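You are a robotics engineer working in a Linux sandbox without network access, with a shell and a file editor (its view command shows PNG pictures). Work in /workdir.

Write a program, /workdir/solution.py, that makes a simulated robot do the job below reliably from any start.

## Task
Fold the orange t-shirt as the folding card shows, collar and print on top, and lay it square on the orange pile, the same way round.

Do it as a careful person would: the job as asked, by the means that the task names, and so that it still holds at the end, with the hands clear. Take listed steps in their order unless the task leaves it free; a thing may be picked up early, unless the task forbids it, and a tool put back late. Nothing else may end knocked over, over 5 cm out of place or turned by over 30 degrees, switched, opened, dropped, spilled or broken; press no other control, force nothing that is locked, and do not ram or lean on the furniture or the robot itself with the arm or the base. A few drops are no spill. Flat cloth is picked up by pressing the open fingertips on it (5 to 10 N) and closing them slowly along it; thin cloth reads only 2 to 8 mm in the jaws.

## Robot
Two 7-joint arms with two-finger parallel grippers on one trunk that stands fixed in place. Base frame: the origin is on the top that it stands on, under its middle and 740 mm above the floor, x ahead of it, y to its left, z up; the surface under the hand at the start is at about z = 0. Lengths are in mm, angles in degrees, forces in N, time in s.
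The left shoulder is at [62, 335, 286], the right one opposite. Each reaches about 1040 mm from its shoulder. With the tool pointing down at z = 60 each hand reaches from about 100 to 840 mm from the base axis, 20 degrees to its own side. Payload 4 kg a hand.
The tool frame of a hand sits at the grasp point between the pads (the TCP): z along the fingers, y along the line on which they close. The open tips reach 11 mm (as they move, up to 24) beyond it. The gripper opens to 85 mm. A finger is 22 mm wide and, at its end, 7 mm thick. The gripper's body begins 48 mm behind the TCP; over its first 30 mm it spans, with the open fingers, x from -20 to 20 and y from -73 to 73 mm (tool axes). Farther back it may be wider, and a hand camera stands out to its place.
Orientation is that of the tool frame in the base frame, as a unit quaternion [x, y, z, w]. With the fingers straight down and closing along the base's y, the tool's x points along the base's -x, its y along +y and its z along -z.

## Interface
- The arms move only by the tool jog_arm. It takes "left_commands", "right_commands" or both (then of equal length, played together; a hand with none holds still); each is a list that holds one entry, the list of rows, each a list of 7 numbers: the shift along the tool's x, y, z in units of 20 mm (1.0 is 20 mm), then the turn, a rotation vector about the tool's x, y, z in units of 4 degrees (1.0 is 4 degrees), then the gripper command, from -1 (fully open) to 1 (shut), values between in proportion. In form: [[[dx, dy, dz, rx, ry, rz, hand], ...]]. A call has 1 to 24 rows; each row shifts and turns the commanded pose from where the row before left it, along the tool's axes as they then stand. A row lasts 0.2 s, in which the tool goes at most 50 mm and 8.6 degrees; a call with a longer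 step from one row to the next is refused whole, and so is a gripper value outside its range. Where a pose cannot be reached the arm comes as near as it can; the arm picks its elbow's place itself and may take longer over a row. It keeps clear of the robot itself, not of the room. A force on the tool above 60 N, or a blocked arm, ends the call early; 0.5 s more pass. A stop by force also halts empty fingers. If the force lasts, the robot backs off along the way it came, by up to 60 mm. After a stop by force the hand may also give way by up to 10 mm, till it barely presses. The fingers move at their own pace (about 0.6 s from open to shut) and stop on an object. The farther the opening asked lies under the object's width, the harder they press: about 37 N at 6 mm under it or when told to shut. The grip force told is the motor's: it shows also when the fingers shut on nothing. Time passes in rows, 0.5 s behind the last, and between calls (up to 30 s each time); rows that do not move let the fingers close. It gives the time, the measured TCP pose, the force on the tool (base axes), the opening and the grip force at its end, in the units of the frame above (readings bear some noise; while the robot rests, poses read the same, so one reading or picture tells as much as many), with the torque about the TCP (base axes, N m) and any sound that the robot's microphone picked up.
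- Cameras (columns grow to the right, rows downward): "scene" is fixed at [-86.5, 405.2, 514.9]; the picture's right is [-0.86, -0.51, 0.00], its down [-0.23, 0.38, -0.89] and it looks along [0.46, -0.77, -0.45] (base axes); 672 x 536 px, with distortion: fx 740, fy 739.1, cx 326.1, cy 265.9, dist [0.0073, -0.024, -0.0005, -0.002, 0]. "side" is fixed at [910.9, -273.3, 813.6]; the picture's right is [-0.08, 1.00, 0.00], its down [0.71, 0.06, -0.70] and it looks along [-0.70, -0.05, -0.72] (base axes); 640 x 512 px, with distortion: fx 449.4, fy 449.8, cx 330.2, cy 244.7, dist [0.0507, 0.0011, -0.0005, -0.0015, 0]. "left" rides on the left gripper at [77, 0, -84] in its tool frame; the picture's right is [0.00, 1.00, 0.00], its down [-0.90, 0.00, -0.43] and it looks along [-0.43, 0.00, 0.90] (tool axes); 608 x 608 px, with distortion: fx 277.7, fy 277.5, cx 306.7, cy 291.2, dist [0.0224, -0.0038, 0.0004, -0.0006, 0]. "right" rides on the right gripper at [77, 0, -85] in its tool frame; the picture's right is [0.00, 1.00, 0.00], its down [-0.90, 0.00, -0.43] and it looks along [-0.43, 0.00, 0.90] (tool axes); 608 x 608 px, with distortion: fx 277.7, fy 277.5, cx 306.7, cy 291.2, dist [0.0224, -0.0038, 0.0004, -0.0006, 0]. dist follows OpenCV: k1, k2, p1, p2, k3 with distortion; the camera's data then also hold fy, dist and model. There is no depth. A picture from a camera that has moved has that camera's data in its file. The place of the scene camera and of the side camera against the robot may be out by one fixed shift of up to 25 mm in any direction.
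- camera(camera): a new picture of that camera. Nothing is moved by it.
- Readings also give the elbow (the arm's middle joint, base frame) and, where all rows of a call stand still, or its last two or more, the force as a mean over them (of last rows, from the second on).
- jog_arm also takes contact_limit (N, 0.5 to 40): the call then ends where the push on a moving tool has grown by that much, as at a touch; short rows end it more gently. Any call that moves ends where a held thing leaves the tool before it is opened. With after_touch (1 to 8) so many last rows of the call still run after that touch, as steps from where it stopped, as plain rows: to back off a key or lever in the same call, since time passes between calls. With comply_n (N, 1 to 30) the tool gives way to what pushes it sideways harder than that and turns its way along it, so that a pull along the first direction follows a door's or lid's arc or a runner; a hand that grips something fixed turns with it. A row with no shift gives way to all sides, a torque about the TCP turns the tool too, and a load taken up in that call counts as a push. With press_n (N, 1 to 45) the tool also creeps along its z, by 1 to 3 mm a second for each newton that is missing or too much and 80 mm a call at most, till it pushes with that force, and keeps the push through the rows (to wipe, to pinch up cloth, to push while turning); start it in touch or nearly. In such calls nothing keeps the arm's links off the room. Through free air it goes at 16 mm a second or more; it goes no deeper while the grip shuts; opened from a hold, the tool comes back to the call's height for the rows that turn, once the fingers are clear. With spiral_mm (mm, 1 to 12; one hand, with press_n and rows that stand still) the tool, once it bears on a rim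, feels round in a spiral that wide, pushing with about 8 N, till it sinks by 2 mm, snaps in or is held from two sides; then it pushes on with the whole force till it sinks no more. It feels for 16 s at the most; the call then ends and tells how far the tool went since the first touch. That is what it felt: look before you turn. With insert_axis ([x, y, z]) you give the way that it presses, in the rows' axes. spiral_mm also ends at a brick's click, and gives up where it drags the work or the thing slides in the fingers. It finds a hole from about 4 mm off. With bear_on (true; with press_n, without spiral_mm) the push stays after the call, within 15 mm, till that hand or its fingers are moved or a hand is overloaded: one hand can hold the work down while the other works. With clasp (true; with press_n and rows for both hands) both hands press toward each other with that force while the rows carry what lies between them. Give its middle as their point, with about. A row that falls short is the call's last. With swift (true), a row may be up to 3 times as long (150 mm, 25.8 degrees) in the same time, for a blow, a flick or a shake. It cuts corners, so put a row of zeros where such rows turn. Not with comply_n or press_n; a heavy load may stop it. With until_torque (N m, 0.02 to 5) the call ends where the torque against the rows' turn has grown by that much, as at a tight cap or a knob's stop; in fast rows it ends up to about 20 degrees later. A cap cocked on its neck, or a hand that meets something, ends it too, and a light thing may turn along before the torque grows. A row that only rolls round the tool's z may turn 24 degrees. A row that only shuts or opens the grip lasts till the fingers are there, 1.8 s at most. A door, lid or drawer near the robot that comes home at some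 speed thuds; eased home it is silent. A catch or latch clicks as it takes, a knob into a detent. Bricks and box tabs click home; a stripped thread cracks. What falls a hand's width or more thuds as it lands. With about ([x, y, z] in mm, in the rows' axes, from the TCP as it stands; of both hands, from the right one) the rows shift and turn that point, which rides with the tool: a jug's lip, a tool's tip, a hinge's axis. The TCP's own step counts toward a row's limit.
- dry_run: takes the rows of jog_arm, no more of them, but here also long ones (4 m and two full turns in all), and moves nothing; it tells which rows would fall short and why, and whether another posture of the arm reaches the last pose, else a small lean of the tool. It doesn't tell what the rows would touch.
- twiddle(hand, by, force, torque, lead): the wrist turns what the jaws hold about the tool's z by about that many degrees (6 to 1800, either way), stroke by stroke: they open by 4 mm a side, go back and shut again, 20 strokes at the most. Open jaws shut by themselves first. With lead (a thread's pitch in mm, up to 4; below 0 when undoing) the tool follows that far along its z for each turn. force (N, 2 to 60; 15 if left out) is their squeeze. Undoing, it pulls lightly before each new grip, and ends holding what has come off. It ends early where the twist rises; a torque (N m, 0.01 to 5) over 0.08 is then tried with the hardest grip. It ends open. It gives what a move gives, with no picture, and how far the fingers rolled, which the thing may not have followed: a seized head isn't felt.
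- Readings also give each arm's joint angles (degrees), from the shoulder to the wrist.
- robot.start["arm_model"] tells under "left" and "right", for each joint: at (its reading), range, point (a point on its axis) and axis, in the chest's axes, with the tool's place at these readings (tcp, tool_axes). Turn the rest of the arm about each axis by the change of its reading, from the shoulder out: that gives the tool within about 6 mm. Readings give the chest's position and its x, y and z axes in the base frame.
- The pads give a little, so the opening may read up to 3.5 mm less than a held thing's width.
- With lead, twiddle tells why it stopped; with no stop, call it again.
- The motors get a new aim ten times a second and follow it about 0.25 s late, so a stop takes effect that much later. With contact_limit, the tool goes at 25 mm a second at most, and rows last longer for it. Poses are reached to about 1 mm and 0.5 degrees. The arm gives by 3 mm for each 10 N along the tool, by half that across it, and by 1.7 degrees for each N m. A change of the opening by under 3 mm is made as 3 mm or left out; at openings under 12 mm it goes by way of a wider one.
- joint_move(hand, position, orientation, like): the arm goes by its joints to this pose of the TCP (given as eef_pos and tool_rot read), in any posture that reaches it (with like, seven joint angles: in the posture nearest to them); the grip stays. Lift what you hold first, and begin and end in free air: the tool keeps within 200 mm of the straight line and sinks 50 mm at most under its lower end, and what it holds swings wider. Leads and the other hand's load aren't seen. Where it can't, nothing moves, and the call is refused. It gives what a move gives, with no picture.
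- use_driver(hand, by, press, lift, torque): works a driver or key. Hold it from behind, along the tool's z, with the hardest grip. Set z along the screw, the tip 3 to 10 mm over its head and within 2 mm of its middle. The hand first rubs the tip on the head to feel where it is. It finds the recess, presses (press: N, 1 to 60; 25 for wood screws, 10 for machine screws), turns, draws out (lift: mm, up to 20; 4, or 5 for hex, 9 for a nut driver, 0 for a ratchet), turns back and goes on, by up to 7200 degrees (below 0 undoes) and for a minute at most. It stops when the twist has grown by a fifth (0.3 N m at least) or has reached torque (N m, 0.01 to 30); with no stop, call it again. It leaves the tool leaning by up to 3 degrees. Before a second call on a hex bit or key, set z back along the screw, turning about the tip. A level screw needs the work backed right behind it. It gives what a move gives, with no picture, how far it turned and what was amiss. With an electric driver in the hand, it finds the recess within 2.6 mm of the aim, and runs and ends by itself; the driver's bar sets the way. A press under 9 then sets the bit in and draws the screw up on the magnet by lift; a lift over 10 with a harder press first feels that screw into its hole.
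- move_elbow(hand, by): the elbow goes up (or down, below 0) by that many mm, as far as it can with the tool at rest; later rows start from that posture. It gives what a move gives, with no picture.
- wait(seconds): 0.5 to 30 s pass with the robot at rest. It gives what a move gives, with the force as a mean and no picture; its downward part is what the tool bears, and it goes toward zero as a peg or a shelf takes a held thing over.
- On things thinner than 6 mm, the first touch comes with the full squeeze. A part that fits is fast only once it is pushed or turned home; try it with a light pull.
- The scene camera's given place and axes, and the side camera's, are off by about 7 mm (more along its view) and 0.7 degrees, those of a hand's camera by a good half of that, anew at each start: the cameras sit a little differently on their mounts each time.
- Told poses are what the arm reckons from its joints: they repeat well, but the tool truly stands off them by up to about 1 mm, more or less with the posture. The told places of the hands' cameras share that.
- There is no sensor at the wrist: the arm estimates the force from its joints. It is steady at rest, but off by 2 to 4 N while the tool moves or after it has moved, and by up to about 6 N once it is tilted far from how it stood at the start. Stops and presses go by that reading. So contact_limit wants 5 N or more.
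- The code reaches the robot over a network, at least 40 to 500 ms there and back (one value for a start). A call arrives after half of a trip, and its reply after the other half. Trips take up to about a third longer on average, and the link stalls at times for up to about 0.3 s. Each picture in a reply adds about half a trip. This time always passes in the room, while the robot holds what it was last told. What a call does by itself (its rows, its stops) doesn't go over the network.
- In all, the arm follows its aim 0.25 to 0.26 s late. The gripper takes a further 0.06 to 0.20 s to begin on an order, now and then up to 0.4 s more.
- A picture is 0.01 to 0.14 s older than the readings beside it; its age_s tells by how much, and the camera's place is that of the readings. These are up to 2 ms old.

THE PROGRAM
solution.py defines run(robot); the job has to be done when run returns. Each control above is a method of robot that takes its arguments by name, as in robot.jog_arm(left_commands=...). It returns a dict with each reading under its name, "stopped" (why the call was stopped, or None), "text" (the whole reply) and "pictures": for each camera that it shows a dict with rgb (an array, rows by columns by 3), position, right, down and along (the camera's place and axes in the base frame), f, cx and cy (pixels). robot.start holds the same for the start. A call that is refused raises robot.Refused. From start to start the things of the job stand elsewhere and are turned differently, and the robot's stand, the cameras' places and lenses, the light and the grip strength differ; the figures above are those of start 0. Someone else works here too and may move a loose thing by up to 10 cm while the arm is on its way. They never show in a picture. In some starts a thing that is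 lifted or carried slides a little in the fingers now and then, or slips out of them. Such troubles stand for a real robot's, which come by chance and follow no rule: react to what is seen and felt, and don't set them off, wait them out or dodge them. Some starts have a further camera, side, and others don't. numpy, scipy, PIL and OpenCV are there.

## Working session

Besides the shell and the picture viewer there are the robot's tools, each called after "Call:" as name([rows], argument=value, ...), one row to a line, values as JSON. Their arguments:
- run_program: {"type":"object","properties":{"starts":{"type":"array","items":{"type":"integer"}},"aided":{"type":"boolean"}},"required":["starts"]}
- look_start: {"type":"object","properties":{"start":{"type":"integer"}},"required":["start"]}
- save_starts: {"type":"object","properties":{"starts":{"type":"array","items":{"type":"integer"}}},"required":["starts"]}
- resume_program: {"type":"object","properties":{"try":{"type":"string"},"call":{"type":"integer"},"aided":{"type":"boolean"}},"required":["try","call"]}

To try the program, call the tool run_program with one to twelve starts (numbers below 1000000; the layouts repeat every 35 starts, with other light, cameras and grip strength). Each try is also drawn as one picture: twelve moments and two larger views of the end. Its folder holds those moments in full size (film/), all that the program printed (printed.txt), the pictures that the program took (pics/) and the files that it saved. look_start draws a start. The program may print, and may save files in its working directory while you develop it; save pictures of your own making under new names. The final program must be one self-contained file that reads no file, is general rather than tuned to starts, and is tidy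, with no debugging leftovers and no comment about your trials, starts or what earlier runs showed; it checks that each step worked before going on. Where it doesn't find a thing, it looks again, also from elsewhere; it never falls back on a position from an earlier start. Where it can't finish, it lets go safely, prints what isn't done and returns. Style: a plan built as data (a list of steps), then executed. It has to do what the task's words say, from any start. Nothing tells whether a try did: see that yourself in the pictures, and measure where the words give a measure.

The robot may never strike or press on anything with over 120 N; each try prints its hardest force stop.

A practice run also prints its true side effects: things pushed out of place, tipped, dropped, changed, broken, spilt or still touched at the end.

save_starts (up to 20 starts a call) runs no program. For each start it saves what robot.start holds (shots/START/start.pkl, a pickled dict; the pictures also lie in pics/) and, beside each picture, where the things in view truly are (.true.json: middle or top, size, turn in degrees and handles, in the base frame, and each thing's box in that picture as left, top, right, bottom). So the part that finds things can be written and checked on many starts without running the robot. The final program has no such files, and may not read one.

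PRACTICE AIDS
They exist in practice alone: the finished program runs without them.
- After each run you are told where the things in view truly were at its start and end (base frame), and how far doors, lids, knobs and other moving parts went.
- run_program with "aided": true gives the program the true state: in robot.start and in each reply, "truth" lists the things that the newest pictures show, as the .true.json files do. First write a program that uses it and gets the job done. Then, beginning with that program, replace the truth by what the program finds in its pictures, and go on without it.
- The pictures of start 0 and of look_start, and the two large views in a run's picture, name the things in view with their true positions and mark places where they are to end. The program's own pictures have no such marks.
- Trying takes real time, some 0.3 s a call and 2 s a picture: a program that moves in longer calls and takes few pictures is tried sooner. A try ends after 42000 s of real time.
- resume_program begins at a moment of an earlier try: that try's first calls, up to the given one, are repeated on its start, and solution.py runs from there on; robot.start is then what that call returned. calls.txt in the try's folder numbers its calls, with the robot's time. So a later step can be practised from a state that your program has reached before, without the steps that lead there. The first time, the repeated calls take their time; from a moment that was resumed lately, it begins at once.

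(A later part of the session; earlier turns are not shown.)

View /workdir/view/a.png

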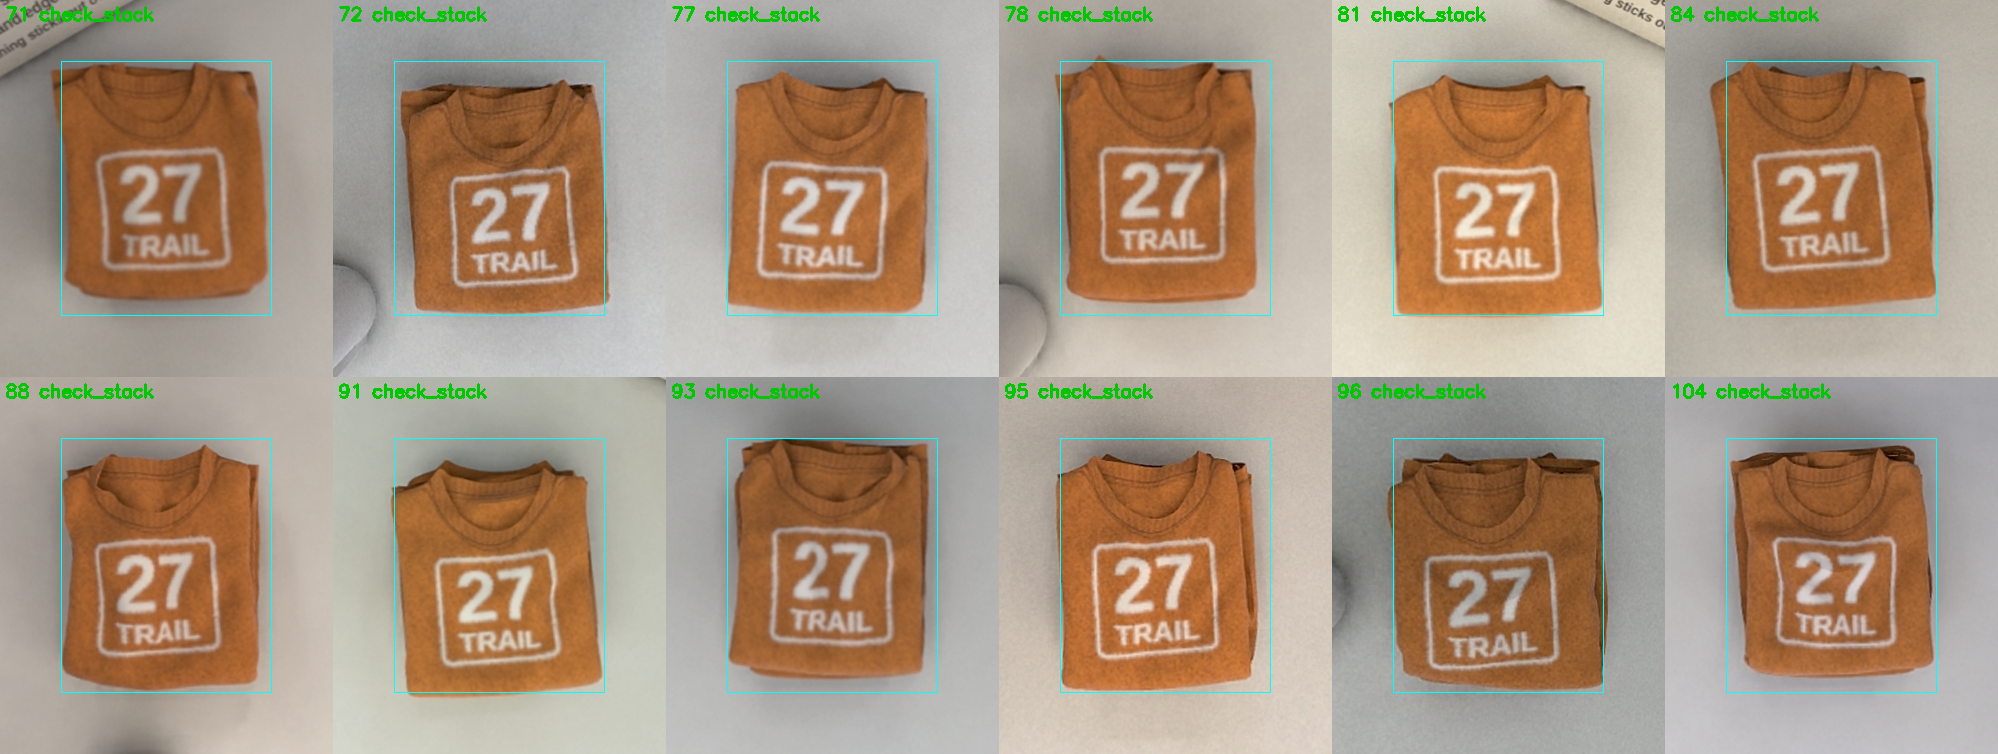

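```bash
cd /workdir; grep -B2 -A2 "REFUSED" runs/025_*/log.txt | grep -v "TROUBLE\|REFUSED" | sed -E 's/runs.025_start//; s/.log.txt//; s/F\[[^]]*\]//g; s/\([0-9]+s\)//; s/ +/ /g' | cut -c1-260 | head -50; python3 - <<'E'
import re,glob
for f in sorted(glob.glob('runs/025_*/log.txt')):
    tag=None
    for l in open(f):
        if l.startswith('=='): tag=l.strip()
        if l.startswith('REFUSED'): print(f[5:16],tag,end='; ')
E
```

```text
104- choose 4.2 [('left', 'pitch 9', (1, 36, 45, 10, 0), 'room 66'), ('right', 'pitch -9', (1, 0, 0, -10, 0), 'room 66')] 1.3s
104-[89] jog play<swing<take_up t=225.1 | l [361.3 157.8 134.5] o25.7 g0.0 j[ 9 18 -15 126 -9 31 87] 
104-[90] joi swing<take_up<get_ready t=229.5 | r [316.7 -43.9 134. ] o80.3 g0.1 j[ 48 18 1 124 -2 27 -147] dq 2
--
72- choose 13.2 [('left', 'pitch 9', (1, 36, 75, 10, 24), 'room 8'), ('right', 'pitch -9', (1, 0, 0, -10, 0), 'room 66')] 0.7s
72-[79] jog play<swing<take_up t=202.3 | l [330.8 32.7 142.7] o26.4 g0.1 j[ 68 21 30 120 -25 34 51] 
72-[80] jog play<swing<take_up t=203.1 | l [333.1 25.2 134.3] o26.4 g0.2 j[ 69 22 28 120 -23 31 54] 
--
78-[76] joi swing<take_up<get_ready t=231.9 | l [269.8 98.7 233.4] o25.5 g0.1 j[ 59 3 28 121 -20 55 -7] dq 11
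78-[77] jog play<swing<take_up t=235.1 | l [329.9 33.8 133.6] o25.5 g0.2 j[ 59 20 15 122 -14 29 45] 
78-[78] joi swing<take_up<get_ready t=238.9 | r [ 373.9 -166.9 134.6] o80.3 g0.0 j[ 59 23 52 126 -44 43 -53] dq 3
--
81- choose 2.1 [('left', 'pitch 0', None, 'room 99'), ('right', 'pitch 7', None, 'room 246')] 0.1s
81-[30] jog play<swing<take_up t=74.7 | r [248.8 -75.7 449.3] o22.4 g0.0 j[ 42 -4 -10 85 -1 92 4] 
81-[31] joi swing<take_up<get_ready t=79.4 | l [ 59.5 -80. 184.9] o22.0 g0.0 j[138 29 76 118 -51 56 9] dq 4
--
88- choose 2.5 [('left', 'pitch 0', (-1, 36, 0, -10, 0), 'room 35'), ('right', 'pitch 0', (1, -15, 15, -10, 0), 'room 65')] 1.1s
88-[79] jog play<swing<take_up t=238.5 | l [370.9 12.9 132. ] o25.9 g0.1 j[ 51 29 4 104 4 45 -152] 
88-[80] joi swing<take_up<get_ready t=242.2 | r [ 415.3 -193.4 133. ] o84.7 g0.1 j[ 53 24 42 119 -25 40 -74] dq 1
--
91-[36] joi swing<take_up<get_ready t=88.0 | l [ 54. -98.9 138.5] o22.4 g0.1 j[104 27 18 106 -9 47 44] dq 4
91-[37] jog play<swing<take_up t=91.3 right hand out of reach, approached as far as the arm can: row 12 (row 12: the arm would meet the other arm; short by 9.0 mm and 2.0 degrees) | r [174.2 195.9 143.7] o30.0 g0.0 j[ 56 48 -43 78 35 69 128] 
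91-[38] dry ok
--
96-[21] joi swing<take_up<get_ready t=70.9 | l [181.4 -68.7 226.7] o85.1 g0.1 j[ 59 28 -10 88 -6 77 -31] dq 0
96-[22] jog play<swing<take_up t=74.0 | l [ 103.3 -208.7 141.1] o29.7 g0.0 j[ 79 43 -3 75 -8 67 -69] 
96-[23] dry ok
--
96- choose 17.9 [('left', 'pitch 9', (1, 12, 75, 30, 36), 'room -2'), ('right', 'pitch -9', (1, 0, 0, -10, 0), 'room 65')] 0.7s
96-[89] jog play<swing<take_up t=256.5 | l [362.2 -18.2 134.1] o25.7 g0.1 j[ 60 26 15 111 -13 33 42] 
96-[90] joi swing<take_up<get_ready t=261.3 | r [ 406. -231.7 134.2] o84.8 g0.0 j[-15 22 -28 122 0 34 -88] dq 3
025_start10 == turn_onto_pile; 025_start72 == turn_onto_pile; 025_start78 == turn_onto_pile; 025_start81 == fold_side-1; 025_start88 == turn_onto_pile; 025_start91 == fold_side1; 025_start96 == fold_side-1; 025_start96 == turn_onto_pile; 
```

```bash
cd /workdir; ls; ls src dev; wc -l src/*; cat dev/x6.py; cat dev/build.py
```

```text
dev
pics
runs
shots
solution.py
src
start0
view
dev:
build.py
crop.py
dbg.py
e1.py
e2.py
e3.py
e4.py
e5.py
ed.py
ext.py
f1.py
geo.py
kin.py
last.py
layouts.py
lib.py
list.py
map.py
mk.py
mock.py
mockall.sh
mockx.py
o1.py
pics.py
relay.py
res.py
room.py
sheet.py
sill.py
snaps.py
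src_013
src_019
src_single
stage.py
t_cal.py
t_carry.py
t_die.py
t_far.py
t_lay.py
t_map.py
t_pick.py
t_plan.py
t_ref.py
t_ref2.py
t_swiv.py
t_two.py
t_vis.py
t_vis2.py
tops.py
tops2.py
wall.py
walls.pkl
x1.py
x2.py
x3.py
x4.py
x5.py
x6.py

src:
a_geometry.py
b_arms.py
c_vision.py
d_planning.py
e_strokes.py
f_body.py
g_job.py
h_run.py
  113 src/a_geometry.py
   85 src/b_arms.py
  239 src/c_vision.py
  143 src/d_planning.py
  189 src/e_strokes.py
  156 src/f_body.py
  393 src/g_job.py
   26 src/h_run.py
 1344 total

def peek(job, tag):
    TAG[0] = tag; b = job.body; b.call("camera", camera="scene")
    if not any("neck" in t for t in things(b.truth or [])): b.call("camera", camera="right")
    tell(job, tag)
def smooth_out(job):
    pile = job.planner.pile; peek(job, "laid")
    job.touch_up(brush_strokes(pile)); peek(job, "brushed")
    for v in (22, -22): job.touch_up(pat_strokes(pile, 28 - pile.size[0] / 2, v))
    peek(job, "pats")
    job.touch_up(pat_strokes(pile, -45, 0)); peek(job, "patmid")
    job.touch_up(pat_strokes(pile, 75, 0)); peek(job, "patcollar")
PLAN[-2] = ("smooth", smooth_out, ())
import sys,glob,pickle,os
def source(extra=()):
    s=''.join(open(f).read() for f in sorted(glob.glob('/workdir/src/*.py')))+''.join(open(f).read() for f in extra)
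    if 'KEY = None' in s:
        key={tuple(pickle.load(open(f'/workdir/shots/{k}/start.pkl','rb'))['left_eef_pos']):int(k) for k in os.listdir('/workdir/shots')}
        s=s.replace('KEY = None','KEY = '+repr({tuple(map(float,k)):v for k,v in key.items()}))
    return s
if __name__=='__main__':
    open('/workdir/solution.py','w').write(source(sys.argv[1:]))
```

```bash
cd /workdir; cat src/a_*.py src/b_*.py
```

```text
import copy
import itertools
import re
from dataclasses import dataclass, replace

import cv2
import numpy as np
from scipy import ndimage
from scipy.optimize import least_squares
from scipy.spatial import cKDTree
from scipy.spatial.transform import Rotation

HANDS = ("left", "right")
UP = np.array([0.0, 0.0, 1.0])


class Trouble(Exception):
    """A step could not be done."""


# ---------------------------------------------------------------- geometry

def unit(v):
    return np.asarray(v, float) / np.linalg.norm(v)


def heading(degrees):
    return np.array([np.cos(np.radians(degrees)), np.sin(np.radians(degrees)), 0.0])


def bearing(v):
    return float(np.degrees(np.arctan2(v[1], v[0])))


def wrap(degrees):
    return (degrees + 180.0) % 360.0 - 180.0


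def turn(axis, degrees):
    return Rotation.from_rotvec(np.radians(degrees) * unit(axis)).as_matrix()


def flat(p):
    return np.array([p[0], p[1], 0.0])


@dataclass
class Frame:
    """Axes on the table: u toward the collar, v to the left of that."""
    origin: np.ndarray
    yaw: float

    @property
    def u(self):
        return heading(self.yaw)

    @property
    def v(self):
        return heading(self.yaw + 90)

    def at(self, u, v, z=0.0):
        return self.origin + u * self.u + v * self.v + z * UP

    def local(self, points):
        return (np.asarray(points) - self.origin) @ np.stack([self.u, self.v], 1)

    def toward(self, other, share):
        return Frame(self.origin + share * (other.origin - self.origin), self.yaw + share * (other.yaw - self.yaw))


def carried(points, frame, places):
    """Where the points would lie if the frame were taken to each of the places (other frames)."""
    local = frame.local(points)
    origins, axes = np.array([place.origin for place in places]), np.array([[place.u, place.v] for place in places])
    return origins[:, None] + local @ axes + points[:, 2:] * UP


@dataclass
class Pose:
    """The tool's place and axes, and the opening of its jaws."""
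    p: np.ndarray
    R: np.ndarray
    gap: float

    def raised(self, dz):
        return replace(self, p=self.p + dz * UP)


def finger_reach(gap):
    """How far the fingertips stand beyond the TCP at this opening."""
    return np.sqrt(57.15 ** 2 - (gap / 2 - 5.7) ** 2) - 32.85


def tips_at(point, R, gap):
    """The pose with the middle of the fingertips over the point and their lowest corner at its height."""
    low = 11 * abs(R[2, 0]) + (gap / 2 + 7) * abs(R[2, 1])
    return Pose(point + low * UP - finger_reach(gap) * R[:, 2], R, gap)


def upright(closing):
    """The tool's axes with the fingers straight down and closing along this line."""
    return np.stack([np.cross(closing, -UP), closing, -UP], 1)


def between(a, b, share):
    spin = Rotation.from_matrix(a.R.T @ b.R).as_rotvec()
    return Pose(a.p + share * (b.p - a.p), a.R @ Rotation.from_rotvec(share * spin).as_matrix(),
                a.gap + share * (b.gap - a.gap))


def rows_needed(a, b, step=48.0):
    angle = np.degrees(Rotation.from_matrix(a.R.T @ b.R).magnitude())
    return max(1, int(np.ceil(np.linalg.norm(b.p - a.p) / step)), int(np.ceil(angle / 8.4)))


# ---------------------------------------------------------------- the arms' shape and room

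TOOL_BALLS = np.array([  # x, y, z in the tool's frame, radius
    [0, 0, -60, 30], [0, 0, -95, 40], [0, 0, -140, 42], [0, 0, -190, 42], [0, 0, -245, 42],
    [77, 0, -88, 24], [55, 22, -165, 30], [55, -22, -165, 30], [-38, 0, -112, 22]], float)
ARM_BALLS = [  # from joint, to joint, share of the way, radius
    (1, 3, 0.22, 52), (1, 3, 0.4, 50), (1, 3, 0.6, 50), (1, 3, 0.8, 52), (1, 3, 1.0, 68),
    (3, 5, 0.25, 50), (3, 5, 0.5, 44), (3, 5, 0.75, 44), (3, 5, 1.0, 54)]
FINGER_BALLS = [(4, 4, 13), (6, -20, 16), (28, -52, 20)]  # beyond the jaw's face, along the tool, radius
RADII = np.array([b[3] for b in ARM_BALLS] + list(TOOL_BALLS[:, 3]) + [b[2] for b in FINGER_BALLS] * 2)
SHY_RADII = RADII + 12 * (np.arange(len(RADII)) < 5)  # the upper arms keep a wider berth from the other arm
ON_HAND = np.arange(len(RADII)) >= len(ARM_BALLS)
MAST_BALLS = np.array([[-0.24 * k, 0, 120 + k, 22] for k in range(0, 900, 30)]
                      + [[x, 0, 105, 28] for x in (-75, -40, 0, 28, 52)] + [[0, 0, 25, 52], [0, 0, 65, 42]], float)


def gaps(centres, radii, others, other_radii):
    """The least room between two sets of balls; leading axes are broadcast."""
    squares = ((centres ** 2).sum(-1)[..., :, None] + (others ** 2).sum(-1)[..., None, :]
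               - 2 * centres @ np.swapaxes(others, -1, -2))
    return (np.sqrt(np.maximum(squares, 0)) - radii[:, None] - other_radii).min((-1, -2))


class Arm:
    """Kinematics of one arm, for many postures at a time."""

    def __init__(self, start, hand):
        model = start["arm_model"][hand]
        chest, origin = np.array(start["chest axes"]).T, np.array(start["chest position"])
        self.zero = np.array(model["at"], float)
        self.limits = np.array(model["range"], float)
        self.axes = np.array([unit(chest @ a) for a in model["axis"]])
        self.points = np.array(model["point"]) @ chest.T + origin
        self.tcp = chest @ model["tcp"] + origin
        self.tool = chest @ np.array(model["tool_axes"]).T
        foot, shoulder = self.points[0], self.points[1]
        self.column = np.array([[*foot[:2], z, 50] for z in range(20, 260, 45)] + [[*foot[:2], shoulder[2], 68]])

    def chain(self, q):
        """Tool place and axes, joint axes and joint points of the postures q."""
        R, t = np.broadcast_to(np.eye(3), (len(q), 3, 3)), np.zeros((len(q), 3))
        axes, points = [], []
        for axis, point, angle in zip(self.axes, self.points, np.radians(q - self.zero).T):
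            axes.append(R @ axis)
            points.append(R @ point + t)
            K = np.cross(np.eye(3), axis)
            R = R @ (np.eye(3) + np.sin(angle)[:, None, None] * K + (1 - np.cos(angle))[:, None, None] * (K @ K))
            t = points[-1] - R @ point
        return R @ self.tcp + t, R @ self.tool, np.stack(axes, 1), np.stack(points, 1)

    def track(self, q, p, R, rounds):
        """Goes to the poses by the least joint motion, as the arm itself does. Also tells the miss."""
        for _ in range(rounds):
            at, axes_now, axes, points = self.chain(q)
            miss = np.hstack([(p - at) / 300, Rotation.from_matrix(R @ axes_now.transpose(0, 2, 1)).as_rotvec()])
            J = np.concatenate([np.cross(axes, at[:, None] - points) / 300, axes], 2)
            step = (J @ np.linalg.solve(J.transpose(0, 2, 1) @ J + 1e-4 * np.eye(6), miss[..., None]))[..., 0]
            q = q + np.degrees(step / np.maximum(1, np.abs(step).max(1, keepdims=True) / 0.5))
        return q, 300 * np.linalg.norm(miss, axis=1)

    def postures(self, pose):
        """Elbow-up postures that reach the pose, with the elbow swung out or in by different amounts."""
        wrist = pose.p - 309 * pose.R[:, 2] - self.points[1]
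        aim = bearing(wrist) * self.axes[0, 2]
        q = np.array([[aim + 0.6 * swing, 45, swing, 95, -0.6 * swing, 55, 0] for swing in range(-100, 81, 20)], float)
        axes_now = self.chain(q)[1]
        twist = np.arctan2(axes_now[:, :, 1] @ pose.R[:, 0], axes_now[:, :, 0] @ pose.R[:, 0])
        q[:, 6] = np.degrees(twist) * np.sign(self.axes[6] @ self.tool[:, 2])
        return q

    def slack(self, q):
        """Degrees to the nearest joint stop; a nearly straight elbow counts as one."""
        room = np.minimum(q - self.limits[:, 0], self.limits[:, 1] - q).min(-1)
        return np.minimum(room, (q[..., 3] - 20) / 2)

    def balls(self, q, gap):
        p, R, _, points = self.chain(q)
        links = np.stack([points[:, a] + s * (points[:, b] - points[:, a]) for a, b, s, _ in ARM_BALLS], 1)
        local = np.zeros((len(q), ON_HAND.sum(), 3))
        local[:, :len(TOOL_BALLS)] = TOOL_BALLS[:, :3]
        for k, (side, (out, along, _)) in enumerate(itertools.product((1, -1), FINGER_BALLS), len(TOOL_BALLS)):
            local[:, k, 1], local[:, k, 2] = side * (out + gap * (0.3 if out > 20 else 0.5)), along
        return np.concatenate([links, p[:, None] + local @ R.transpose(0, 2, 1)], 1)
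```

```bash
cd /workdir; cat src/c_*.py src/d_*.py
```

```text
# ---------------------------------------------------------------- seeing

def level_grid(centre, z, reach, cell):
    ticks = np.arange(-reach, reach, cell)
    return flat(centre) + np.stack([*np.meshgrid(ticks, ticks, indexing="ij"), np.full((len(ticks),) * 2, z)], -1)


class View:
    """One picture, read as a map of where orange cloth is; the balls are parts of the robot that hide things."""

    def __init__(self, picture, balls):
        self.eye = np.array(picture["position"], float)
        self.axes = np.array([picture[k] for k in ("right", "down", "along")], float)
        self.focal = np.array([picture["f"], picture.get("fy", picture["f"])], float)
        self.middle = np.array([picture["cx"], picture["cy"]], float)
        self.lens = np.array(picture.get("dist", np.zeros(5)), float)
        rgb = cv2.GaussianBlur(np.asarray(picture["rgb"], np.float32), (0, 0), 0.7) + 1
        bright = rgb.min(2)
        rgb /= np.median(rgb[bright >= np.percentile(bright, 70)], 0)
        self.warmth = (rgb[..., 0] - rgb[..., 1]) / (rgb[..., 0] + rgb[..., 1] + 0.1)
        self.pale = rgb[..., 2] / rgb[..., 0]
        self.light = rgb.min(2)
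        rows, columns = np.indices(bright.shape)
        rays = np.dstack([(columns - self.middle[0]) / self.focal[0], (rows - self.middle[1]) / self.focal[1],
                          np.ones(bright.shape)]).astype(np.float32)
        rays /= np.linalg.norm(rays, axis=2, keepdims=True)
        self.clear = np.ones(bright.shape, np.float32)
        for centre, radius in zip((balls[:, :3] - self.eye) @ self.axes.T, balls[:, 3]):
            if centre @ centre > (radius + 20) ** 2:
                self.clear[rays @ centre.astype(np.float32) > np.sqrt(centre @ centre - radius ** 2)] = 0

    def remounted(self, fix):
        """The same view with its camera shifted (mm) and turned (degrees) along and about its own axes."""
        view = copy.copy(self)
        view.eye = self.eye + fix[:3] @ self.axes
        view.axes = Rotation.from_rotvec(np.radians(fix[3:])).as_matrix() @ self.axes
        return view

    def pixels(self, points):
        seen = (points - self.eye) @ self.axes.T
        x, y = (seen[..., k] / np.maximum(seen[..., 2], 1.0) for k in (0, 1))
        k1, k2, p1, p2, k3 = self.lens
        r2 = np.minimum(x * x + y * y, 3.0)
        swell = 1 + k1 * r2 + k2 * r2 ** 2 + k3 * r2 ** 3
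        bent = np.stack([x * swell + 2 * p1 * x * y + p2 * (r2 + 2 * x * x),
                         y * swell + 2 * p2 * x * y + p1 * (r2 + 2 * y * y)], -1)
        return np.where(seen[..., 2:] > 1, bent * self.focal + self.middle, -1e4).astype(np.float32)

    def sample(self, grid, *layers):
        pixels = self.pixels(grid)
        return [cv2.remap(layer, pixels, None, cv2.INTER_LINEAR) for layer in layers]

    def onto(self, points, z):
        """Slides points along their lines of sight to the height z."""
        return self.eye + (points - self.eye) * (z - self.eye[2]) / (points[..., 2:] - self.eye[2])

    def contradiction(self, rim):
        """How much of what is seen steeply beside this rim is bare on its inside or orange on its outside."""
        cell, z = 4.0, rim[:, 2].mean()
        grid = level_grid(self.eye, z, 0.9 * (self.eye[2] - z), cell)
        corners = np.rint((rim - grid[0, 0])[:, 1::-1] / cell).astype(np.int32)
        inside = cv2.fillPoly(np.zeros(grid.shape[:2], np.uint8), [corners], 1)
        depth = cell * (ndimage.distance_transform_edt(inside) - ndimage.distance_transform_edt(1 - inside))
        warmth, clear = self.sample(grid, self.warmth, self.clear)
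        telling = ndimage.binary_erosion(clear > 0.5, iterations=2) & (np.abs(np.abs(depth) - 24) < 10)
        return ((warmth > 0.13) != (depth > 0))[telling].sum() / max(telling.sum(), 150)

    def patches(self, centre, z, reach, cell):
        """The orange things round the centre, taken as lying at the height z; the largest first."""
        grid = level_grid(centre, z, reach, cell)
        warmth, pale, clear = self.sample(grid, self.warmth, self.pale, self.clear)
        hidden = ndimage.binary_dilation(clear < 0.5, iterations=2, border_value=1)
        cloth = ndimage.binary_opening((warmth > 0.13) & (clear >= 0.5), iterations=2)
        labels, count = ndimage.label(cloth)
        found = []
        for label in np.flatnonzero(np.bincount(labels.ravel())[1:] * cell ** 2 > 9000) + 1:
            own = labels == label
            if np.median(warmth[own]) < 0.19:
                continue
            whole = ndimage.binary_fill_holes(own)
            rim = max(cv2.findContours(whole.astype(np.uint8), cv2.RETR_EXTERNAL, cv2.CHAIN_APPROX_NONE)[0], key=len)[:, 0]
            white = ndimage.binary_erosion(whole, iterations=int(8 / cell)) & (pale > 0.7)
            found.append(Patch(grid[rim[:, 1], rim[:, 0]], grid[whole], grid[white], cell, (own & hidden).sum() * cell))
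        return sorted(found, key=lambda patch: -patch.area)


@dataclass
class Patch:
    """An orange thing seen from above: its rim, the cells inside it and those with white print."""
    rim: np.ndarray
    cells: np.ndarray
    white: np.ndarray
    cell: float
    cut: float  # length of rim along which it may go on out of sight

    @property
    def area(self):
        return len(self.cells) * self.cell ** 2

    @property
    def print_area(self):
        return len(self.white) * self.cell ** 2

    @property
    def printed(self):
        return self.print_area > 1200

    @property
    def centre(self):
        return flat(self.cells.mean(0))

    def seen_at(self, view, z):
        """The same patch of that view, taken as lying at another height."""
        scale = (z - view.eye[2]) / (self.rim[0, 2] - view.eye[2])
        return Patch(*(view.onto(points, z) for points in (self.rim, self.cells, self.white)), self.cell * scale, self.cut)

    def squared(self, near=None):
        """The heading of the straight edges, out of the four the one nearest to the given heading."""
        chords = np.roll(self.rim, -int(30 / self.cell), 0) - self.rim
        angles = np.degrees(np.arctan2(chords[:, 1], chords[:, 0]))
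        offsets = lambda yaw: (angles - yaw + 45) % 90 - 45
        yaw = max(np.arange(90.0), key=lambda yaw: np.exp(-(offsets(yaw) / 5) ** 2).sum())
        for _ in range(8):
            yaw += np.average(offsets(yaw), weights=np.exp(-(offsets(yaw) / 6) ** 2))
        return yaw if near is None else near + (yaw - near + 45) % 90 - 45

    def edge(self, frame, axis, sign, low, high):
        """Where the rim lies along u (axis 0) or v (axis 1), on one side, every 4 mm of a stretch of the other axis."""
        local = frame.local(self.rim)
        bands = (np.abs(local[:, 1 - axis] - place) <= 2 for place in np.arange(low, high + 1, 4.0))
        places = [sign * (sign * local[band, axis]).max() for band in bands if band.any()]
        if not places:
            raise Trouble("the shirt does not lie in the expected shape")
        return np.array(places)

    def outermost(self, frame, way):
        """The point of the rim, as (u, v), that lies farthest this way."""
        local = frame.local(self.rim)
        far = local @ way
        return local[far > far.max() - 1.5].mean(0)

    def rectangle(self, near=None):
        """A frame in the middle of a folded shirt, with its length and width."""
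        frame = Frame(self.centre, self.squared(near))
        left, right = (np.median(self.edge(frame, 1, sign, -70, 70)) for sign in (1, -1))
        frame = Frame(frame.at(0, (left + right) / 2), frame.yaw)
        fold = np.median(self.edge(frame, 0, -1, -60, 60))
        collar = np.mean([self.edge(frame, 0, 1, *sorted((20 * sign, 80 * sign))).max() for sign in (1, -1)])
        return Frame(frame.at((fold + collar) / 2, 0), frame.yaw), collar - fold, left - right

    def print_heading(self):
        """Of a folded shirt: the way from its print toward its collar."""
        return bearing(self.centre - self.white.mean(0))

    def print_skew(self, frame):
        """By how many degrees the print's border is turned against the frame."""
        return (cv2.minAreaRect(frame.local(self.white).astype(np.float32))[2] + 45) % 90 - 45

    def collar_heading(self):
        """Of a spread shirt: the way toward its wide end."""
        def widening(yaw):
            u, v = Frame(self.centre, yaw).local(self.cells).T
            return np.mean(u * v * v)
        return wrap(max(self.squared() + 90 * np.arange(4), key=widening))


def fit_mount(views, rims, z):
    """The fix of a hand camera's mount under which the rims that it saw of one flat thing agree, and the misfit left."""
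    rays = [(rim - view.eye) @ view.axes.T for view, rim in zip(views, rims)]

    def outlines(fix):
        return [view.onto(view.eye + ray @ view.axes, z)[:, :2] for view, ray in zip((v.remounted(fix) for v in views), rays)]

    fix = np.zeros(6)
    for _ in range(6):
        lines, matches = outlines(fix), []
        for a, b in itertools.combinations(range(len(views)), 2):
            nearest = cKDTree(lines[b]).query(lines[a][::6])[1]
            along = (np.roll(lines[b], -5, 0) - np.roll(lines[b], 5, 0))[nearest]
            matches.append((a, b, nearest, along[:, ::-1] * [1, -1] / np.maximum(np.linalg.norm(along, axis=1), 1)[:, None]))

        def misfit(fix):
            lines = outlines(fix)
            return np.concatenate([((lines[a][::6] - lines[b][nearest]) * normals).sum(1) for a, b, nearest, normals in matches])

        fix = least_squares(lambda fix: np.r_[misfit(fix) / 2, fix / [3, 3, 3, 0.4, 0.4, 0.4]], fix, loss="soft_l1").x
    return fix, np.abs(misfit(fix)).mean()


class TableMap:
    """What the pictures have shown of the top: where it is free, and where lettered things such as the card stand."""
    CELL, CORNER = 5.0, np.array([-200.0, -850.0])

    def __init__(self):
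        cells = np.stack(np.indices((250, 320)), -1) * self.CELL + self.CORNER
        self.grid = np.dstack([cells, np.zeros(cells.shape[:2])])
        self.free = np.zeros(cells.shape[:2], bool)
        self.lettered, self.seen = np.zeros_like(self.free), np.zeros_like(self.free)
        self.away, self.depth = heading(0), np.inf  # across the far edge, and how far off that lies
        self.to_edge = self.to_standing = np.full(self.free.shape, 1000.0)

    def add(self, view):
        ground = cv2.morphologyEx(view.light, cv2.MORPH_CLOSE, np.ones((7, 7)))
        ink = cv2.blur(((view.light < 0.8 * ground) & (ground > 0.5)).astype(np.float32), (5, 5))
        warmth, light, ink, clear = view.sample(self.grid, view.warmth, view.light, ink, view.clear)
        clear = ndimage.binary_erosion(clear > 0.5, iterations=2)
        cloth = ndimage.binary_dilation(ndimage.binary_fill_holes(warmth > 0.2), iterations=4)
        letters = ndimage.binary_closing((ink > 0.1) & clear & ~cloth, np.ones((4, 4)))
        letters = ndimage.binary_dilation(ndimage.binary_opening(letters, np.ones((4, 4))), np.ones((7, 7)))
        bare = ndimage.binary_opening((light > 0.45) & (np.abs(warmth) < 0.03) & ~letters, np.ones((7, 7)))
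        self.free |= clear & (bare | cloth) & ~letters
        self.lettered |= letters
        self.seen |= clear
        standing = ndimage.binary_opening(self.lettered & ~self.free, np.ones((3, 3)))
        self.to_edge = ndimage.distance_transform_edt(ndimage.binary_closing(self.free, iterations=2)) * self.CELL
        if standing.any():
            blank_rims = (depth * self.away + side * np.cross(UP, self.away) for depth in (0, 35, 70) for side in (-30, 0, 30))
            leaning = sum(ndimage.shift(standing, way[:2] / self.CELL, order=0) for way in blank_rims)
            self.to_standing = ndimage.distance_transform_edt(leaning == 0) * self.CELL
            self.to_edge[leaning > 0] = 0

    def find_far_edge(self, frame):
        """The longest straight end of the free top ahead of the frame."""
        labels = ndimage.label(self.free)[0]
        top = labels == self.read(labels, frame.origin)
        ends = self.grid[top & ndimage.binary_dilation(self.seen & ~self.free & ~self.lettered)]
        lines = []
        for way in map(heading, frame.yaw + np.arange(-35, 36)):
            counts, depths = np.histogram(ends @ way, frame.origin @ way + np.arange(150, 700, self.CELL))
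            counts = np.convolve(counts, [1, 1, 1], "same")
            lines.append((counts.max(), way, depths[counts.argmax()]))
        count, way, depth = max(lines, key=lambda line: line[0])
        self.away, self.depth = (way, depth) if count * self.CELL > 250 else (frame.u, np.inf)

    def read(self, layer, points):
        index = np.clip(np.rint((points[..., :2] - self.CORNER) / self.CELL).astype(int), 0, np.array(layer.shape) - 1)
        return layer[index[..., 0], index[..., 1]]


# ---------------------------------------------------------------- choosing postures

STANDING_HEIGHT = 275.0
OVERHANG = 75.0  # of an arm beyond the top's far edge
WRIST_TO_TCP = 309.0


@dataclass
class Stroke:
    """One way for a hand to do something: named runs of poses, and what speaks against this way."""
    cost: float
    phases: dict
    tilt: tuple = None
    posture: np.ndarray = None
    balls: np.ndarray = None

    @property
    def poses(self):
        return [pose for run in self.phases.values() for pose in run]


def crowding(room, wanted):
    return np.where(room < -4, np.inf, (np.maximum(wanted - room, 0) / 10) ** 2)


class Planner:
    """Picks strokes and postures that keep off the joint stops, the robot and what stands on the table."""

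    def __init__(self, start):
        self.arms = {hand: Arm(start, hand) for hand in HANDS}
        self.pile = None
        self.table = TableMap()
        self.random = np.random.default_rng(0)
        self.doubt = 0.0  # blurs the costs after a mishap, so that another way gets its turn

    def room(self, hand, balls, floor=None):
        """Free millimetres round an arm. The fingers may touch the table and the pile unless a floor is given."""
        other = self.arms[HANDS[hand == "left"]]
        fixed, own = np.vstack([MAST_BALLS, other.column + [0, 0, 0, 6]]), self.arms[hand].column
        rooms = [gaps(balls, RADII, fixed[:, :3], fixed[:, 3]),
                 gaps(balls[..., ON_HAND, :], RADII[ON_HAND], own[:, :3], own[:, 3])]
        counted = RADII > (16 if floor is None else 0)
        centres, radii = balls[..., counted, :], RADII[counted]
        rooms.append((centres[..., 2] - radii).min(-1) + (20 if floor is None else -floor))
        if self.pile:
            beyond = np.concatenate([np.abs(self.pile.frame.local(centres)) - self.pile.size / 2 - 8,
                                     centres[..., 2:] - self.pile.top + (15 if floor is None else -30)], -1)
            rooms.append((np.linalg.norm(np.maximum(beyond, 0), axis=-1) - radii).min(-1))
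        aside = self.table.read(self.table.to_standing, centres) + np.clip(centres[..., 2], 0, 200) / 5
        rooms.append((np.hypot(aside, np.maximum(centres[..., 2] - STANDING_HEIGHT, 0)) - radii).min(-1))
        rooms.append((self.table.depth + OVERHANG - centres @ self.table.away - radii).min(-1))
        return np.min(rooms, 0)

    def rate(self, hand, strokes, now):
        """The strokes that the hand can do, each in every fit posture, the best first."""
        if not strokes:
            return []
        arm = self.arms[hand]
        seeds = [arm.postures(stroke.poses[0]) for stroke in strokes]
        index = np.repeat(np.arange(len(strokes)), len(seeds[0]))
        places, axes, openings = (np.array([[getattr(pose, name) for pose in stroke.poses] for stroke in strokes])[index]
                                  for name in ("p", "R", "gap"))
        q = wrap(arm.track(np.vstack(seeds), places[:, 0], axes[:, 0], 12)[0])
        first, balls, least = q, np.zeros((*openings.shape, len(RADII), 3)), np.full((2, len(q)), np.inf)
        alive = np.arange(len(q))
        for k in range(places.shape[1]):
            q, miss = arm.track(q, places[alive, k], axes[alive, k], 3)
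            balls[alive, k] = arm.balls(q, openings[alive, k])
            least[:, alive] = np.minimum(least[:, alive], [self.room(hand, balls[alive, k]), arm.slack(q)])
            fit = (miss < 3) & (least[0, alive] > -4) & (least[1, alive] > 2)
            alive, q = alive[fit], q[fit]
            if not len(alive):
                return []
        costs = (crowding(least[0], 22) + crowding(2.5 * least[1], 28) + np.abs(first - now).sum(1) / 800
                 + (np.maximum(560 - balls[:, :, 4, 2].mean(1), 0) / 150) ** 2
                 + self.random.uniform(0, self.doubt, len(first)))
        rated = [replace(strokes[index[k]], cost=strokes[index[k]].cost + costs[k], posture=first[k], balls=balls[k])
                 for k in alive]
        return sorted(rated, key=lambda stroke: stroke.cost)

    def choose(self, alternatives, now):
        """Each alternative lists strokes for both hands; gives the cost and the best pair that keeps apart."""
        best = (np.inf, None)
        for strokes in alternatives:
            rated = {}
            for hand in HANDS:
                rated[hand] = self.rate(hand, strokes[hand], now[hand])[:70]
                if not rated[hand] or rated[hand][0].cost > best[0]:
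                    break
            else:
                rights = np.array([stroke.balls[::2] for stroke in rated["right"]])
                for left in rated["left"]:
                    if left.cost + rated["right"][0].cost < best[0]:
                        apart = gaps(left.balls[::2], SHY_RADII, rights, SHY_RADII).min(1)
                        costs = left.cost + crowding(apart, 14) + [stroke.cost for stroke in rated["right"]]
                        if costs.min() < best[0]:
                            best = (costs.min(), {"left": left, "right": rated["right"][costs.argmin()]})
        return best

    def unease(self, alternatives, frame, places):
        """A quick guess at how awkward the strokes would be with the frame moved to each of the places."""
        def of_hand(hand, stroke):
            poses = [pose for phase in ("close", "over", "lift") for pose in stroke.phases.get(phase, ())]
            tools = np.array([pose.p for pose in poses if pose.p[2] < 60])
            wrists = np.array([pose.p - WRIST_TO_TCP * pose.R[:, 2] for pose in poses])
            reach = np.linalg.norm(carried(wrists, frame, places) - self.arms[hand].points[1], axis=2)
            off_mast = np.linalg.norm(carried(tools, frame, places)[..., :2] - [30, 0], axis=2)
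            return sum((np.maximum(short, 0).max(1) / 35) ** 2 for short in (285 - reach, reach - 670, 1.5 * (150 - off_mast)))
        return np.min([sum(of_hand(hand, strokes[0]) for hand, strokes in alternative.items())
                       for alternative in alternatives], 0)

    def route(self, hand, start, goal, other, gap):
        """Postures to go through, by the joints, past the other arm's balls; None if there is no way."""
        arm, shares = self.arms[hand], np.linspace(0, 1, 17)[:, None]

        def rooms(q):
            balls = arm.balls(q, gap)
            return np.stack([self.room(hand, balls), self.room(hand, balls, floor=70), gaps(balls, SHY_RADII, other, SHY_RADII) - 5], 1)

        def is_free(a, b):
            q = (a[:, None] + shares * (b - a)[:, None]).reshape(-1, 7)
            tool = arm.chain(q)[0].reshape(len(a), -1, 3)
            line = tool[:, :1] + shares * (tool[:, -1:] - tool[:, :1])
            strays = np.linalg.norm(tool - line, axis=2).max(1) > 170
            sinks = tool[..., 2].min(1) < line[..., 2].min(1) - 35
            return (rooms(q) >= wanted).reshape(len(a), -1).all(1) & ~strays & ~sinks

        at_start, at_goal = rooms(np.array([start, goal]))
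        if at_goal[2] < -20:
            return None
        wanted = np.minimum(np.minimum(at_start, at_goal) - 3, 15)
        if is_free(start[None], goal[None])[0]:
            return [goal]
        for spread in (0.6, 1.0, 1.5):
            vias = start + self.random.uniform(0, 1, (120, 1)) * (goal - start)
            vias += spread * self.random.normal(0, [20, 18, 15, 18, 12, 18, 25], vias.shape)
            vias = vias[arm.slack(vias) > 5]
            vias = vias[is_free(np.tile(start, (len(vias), 1)), vias) & is_free(vias, np.tile(goal, (len(vias), 1)))]
            if len(vias):
                return [min(vias, key=lambda q: np.linalg.norm(q - start) + np.linalg.norm(q - goal)), goal]
        return None
```

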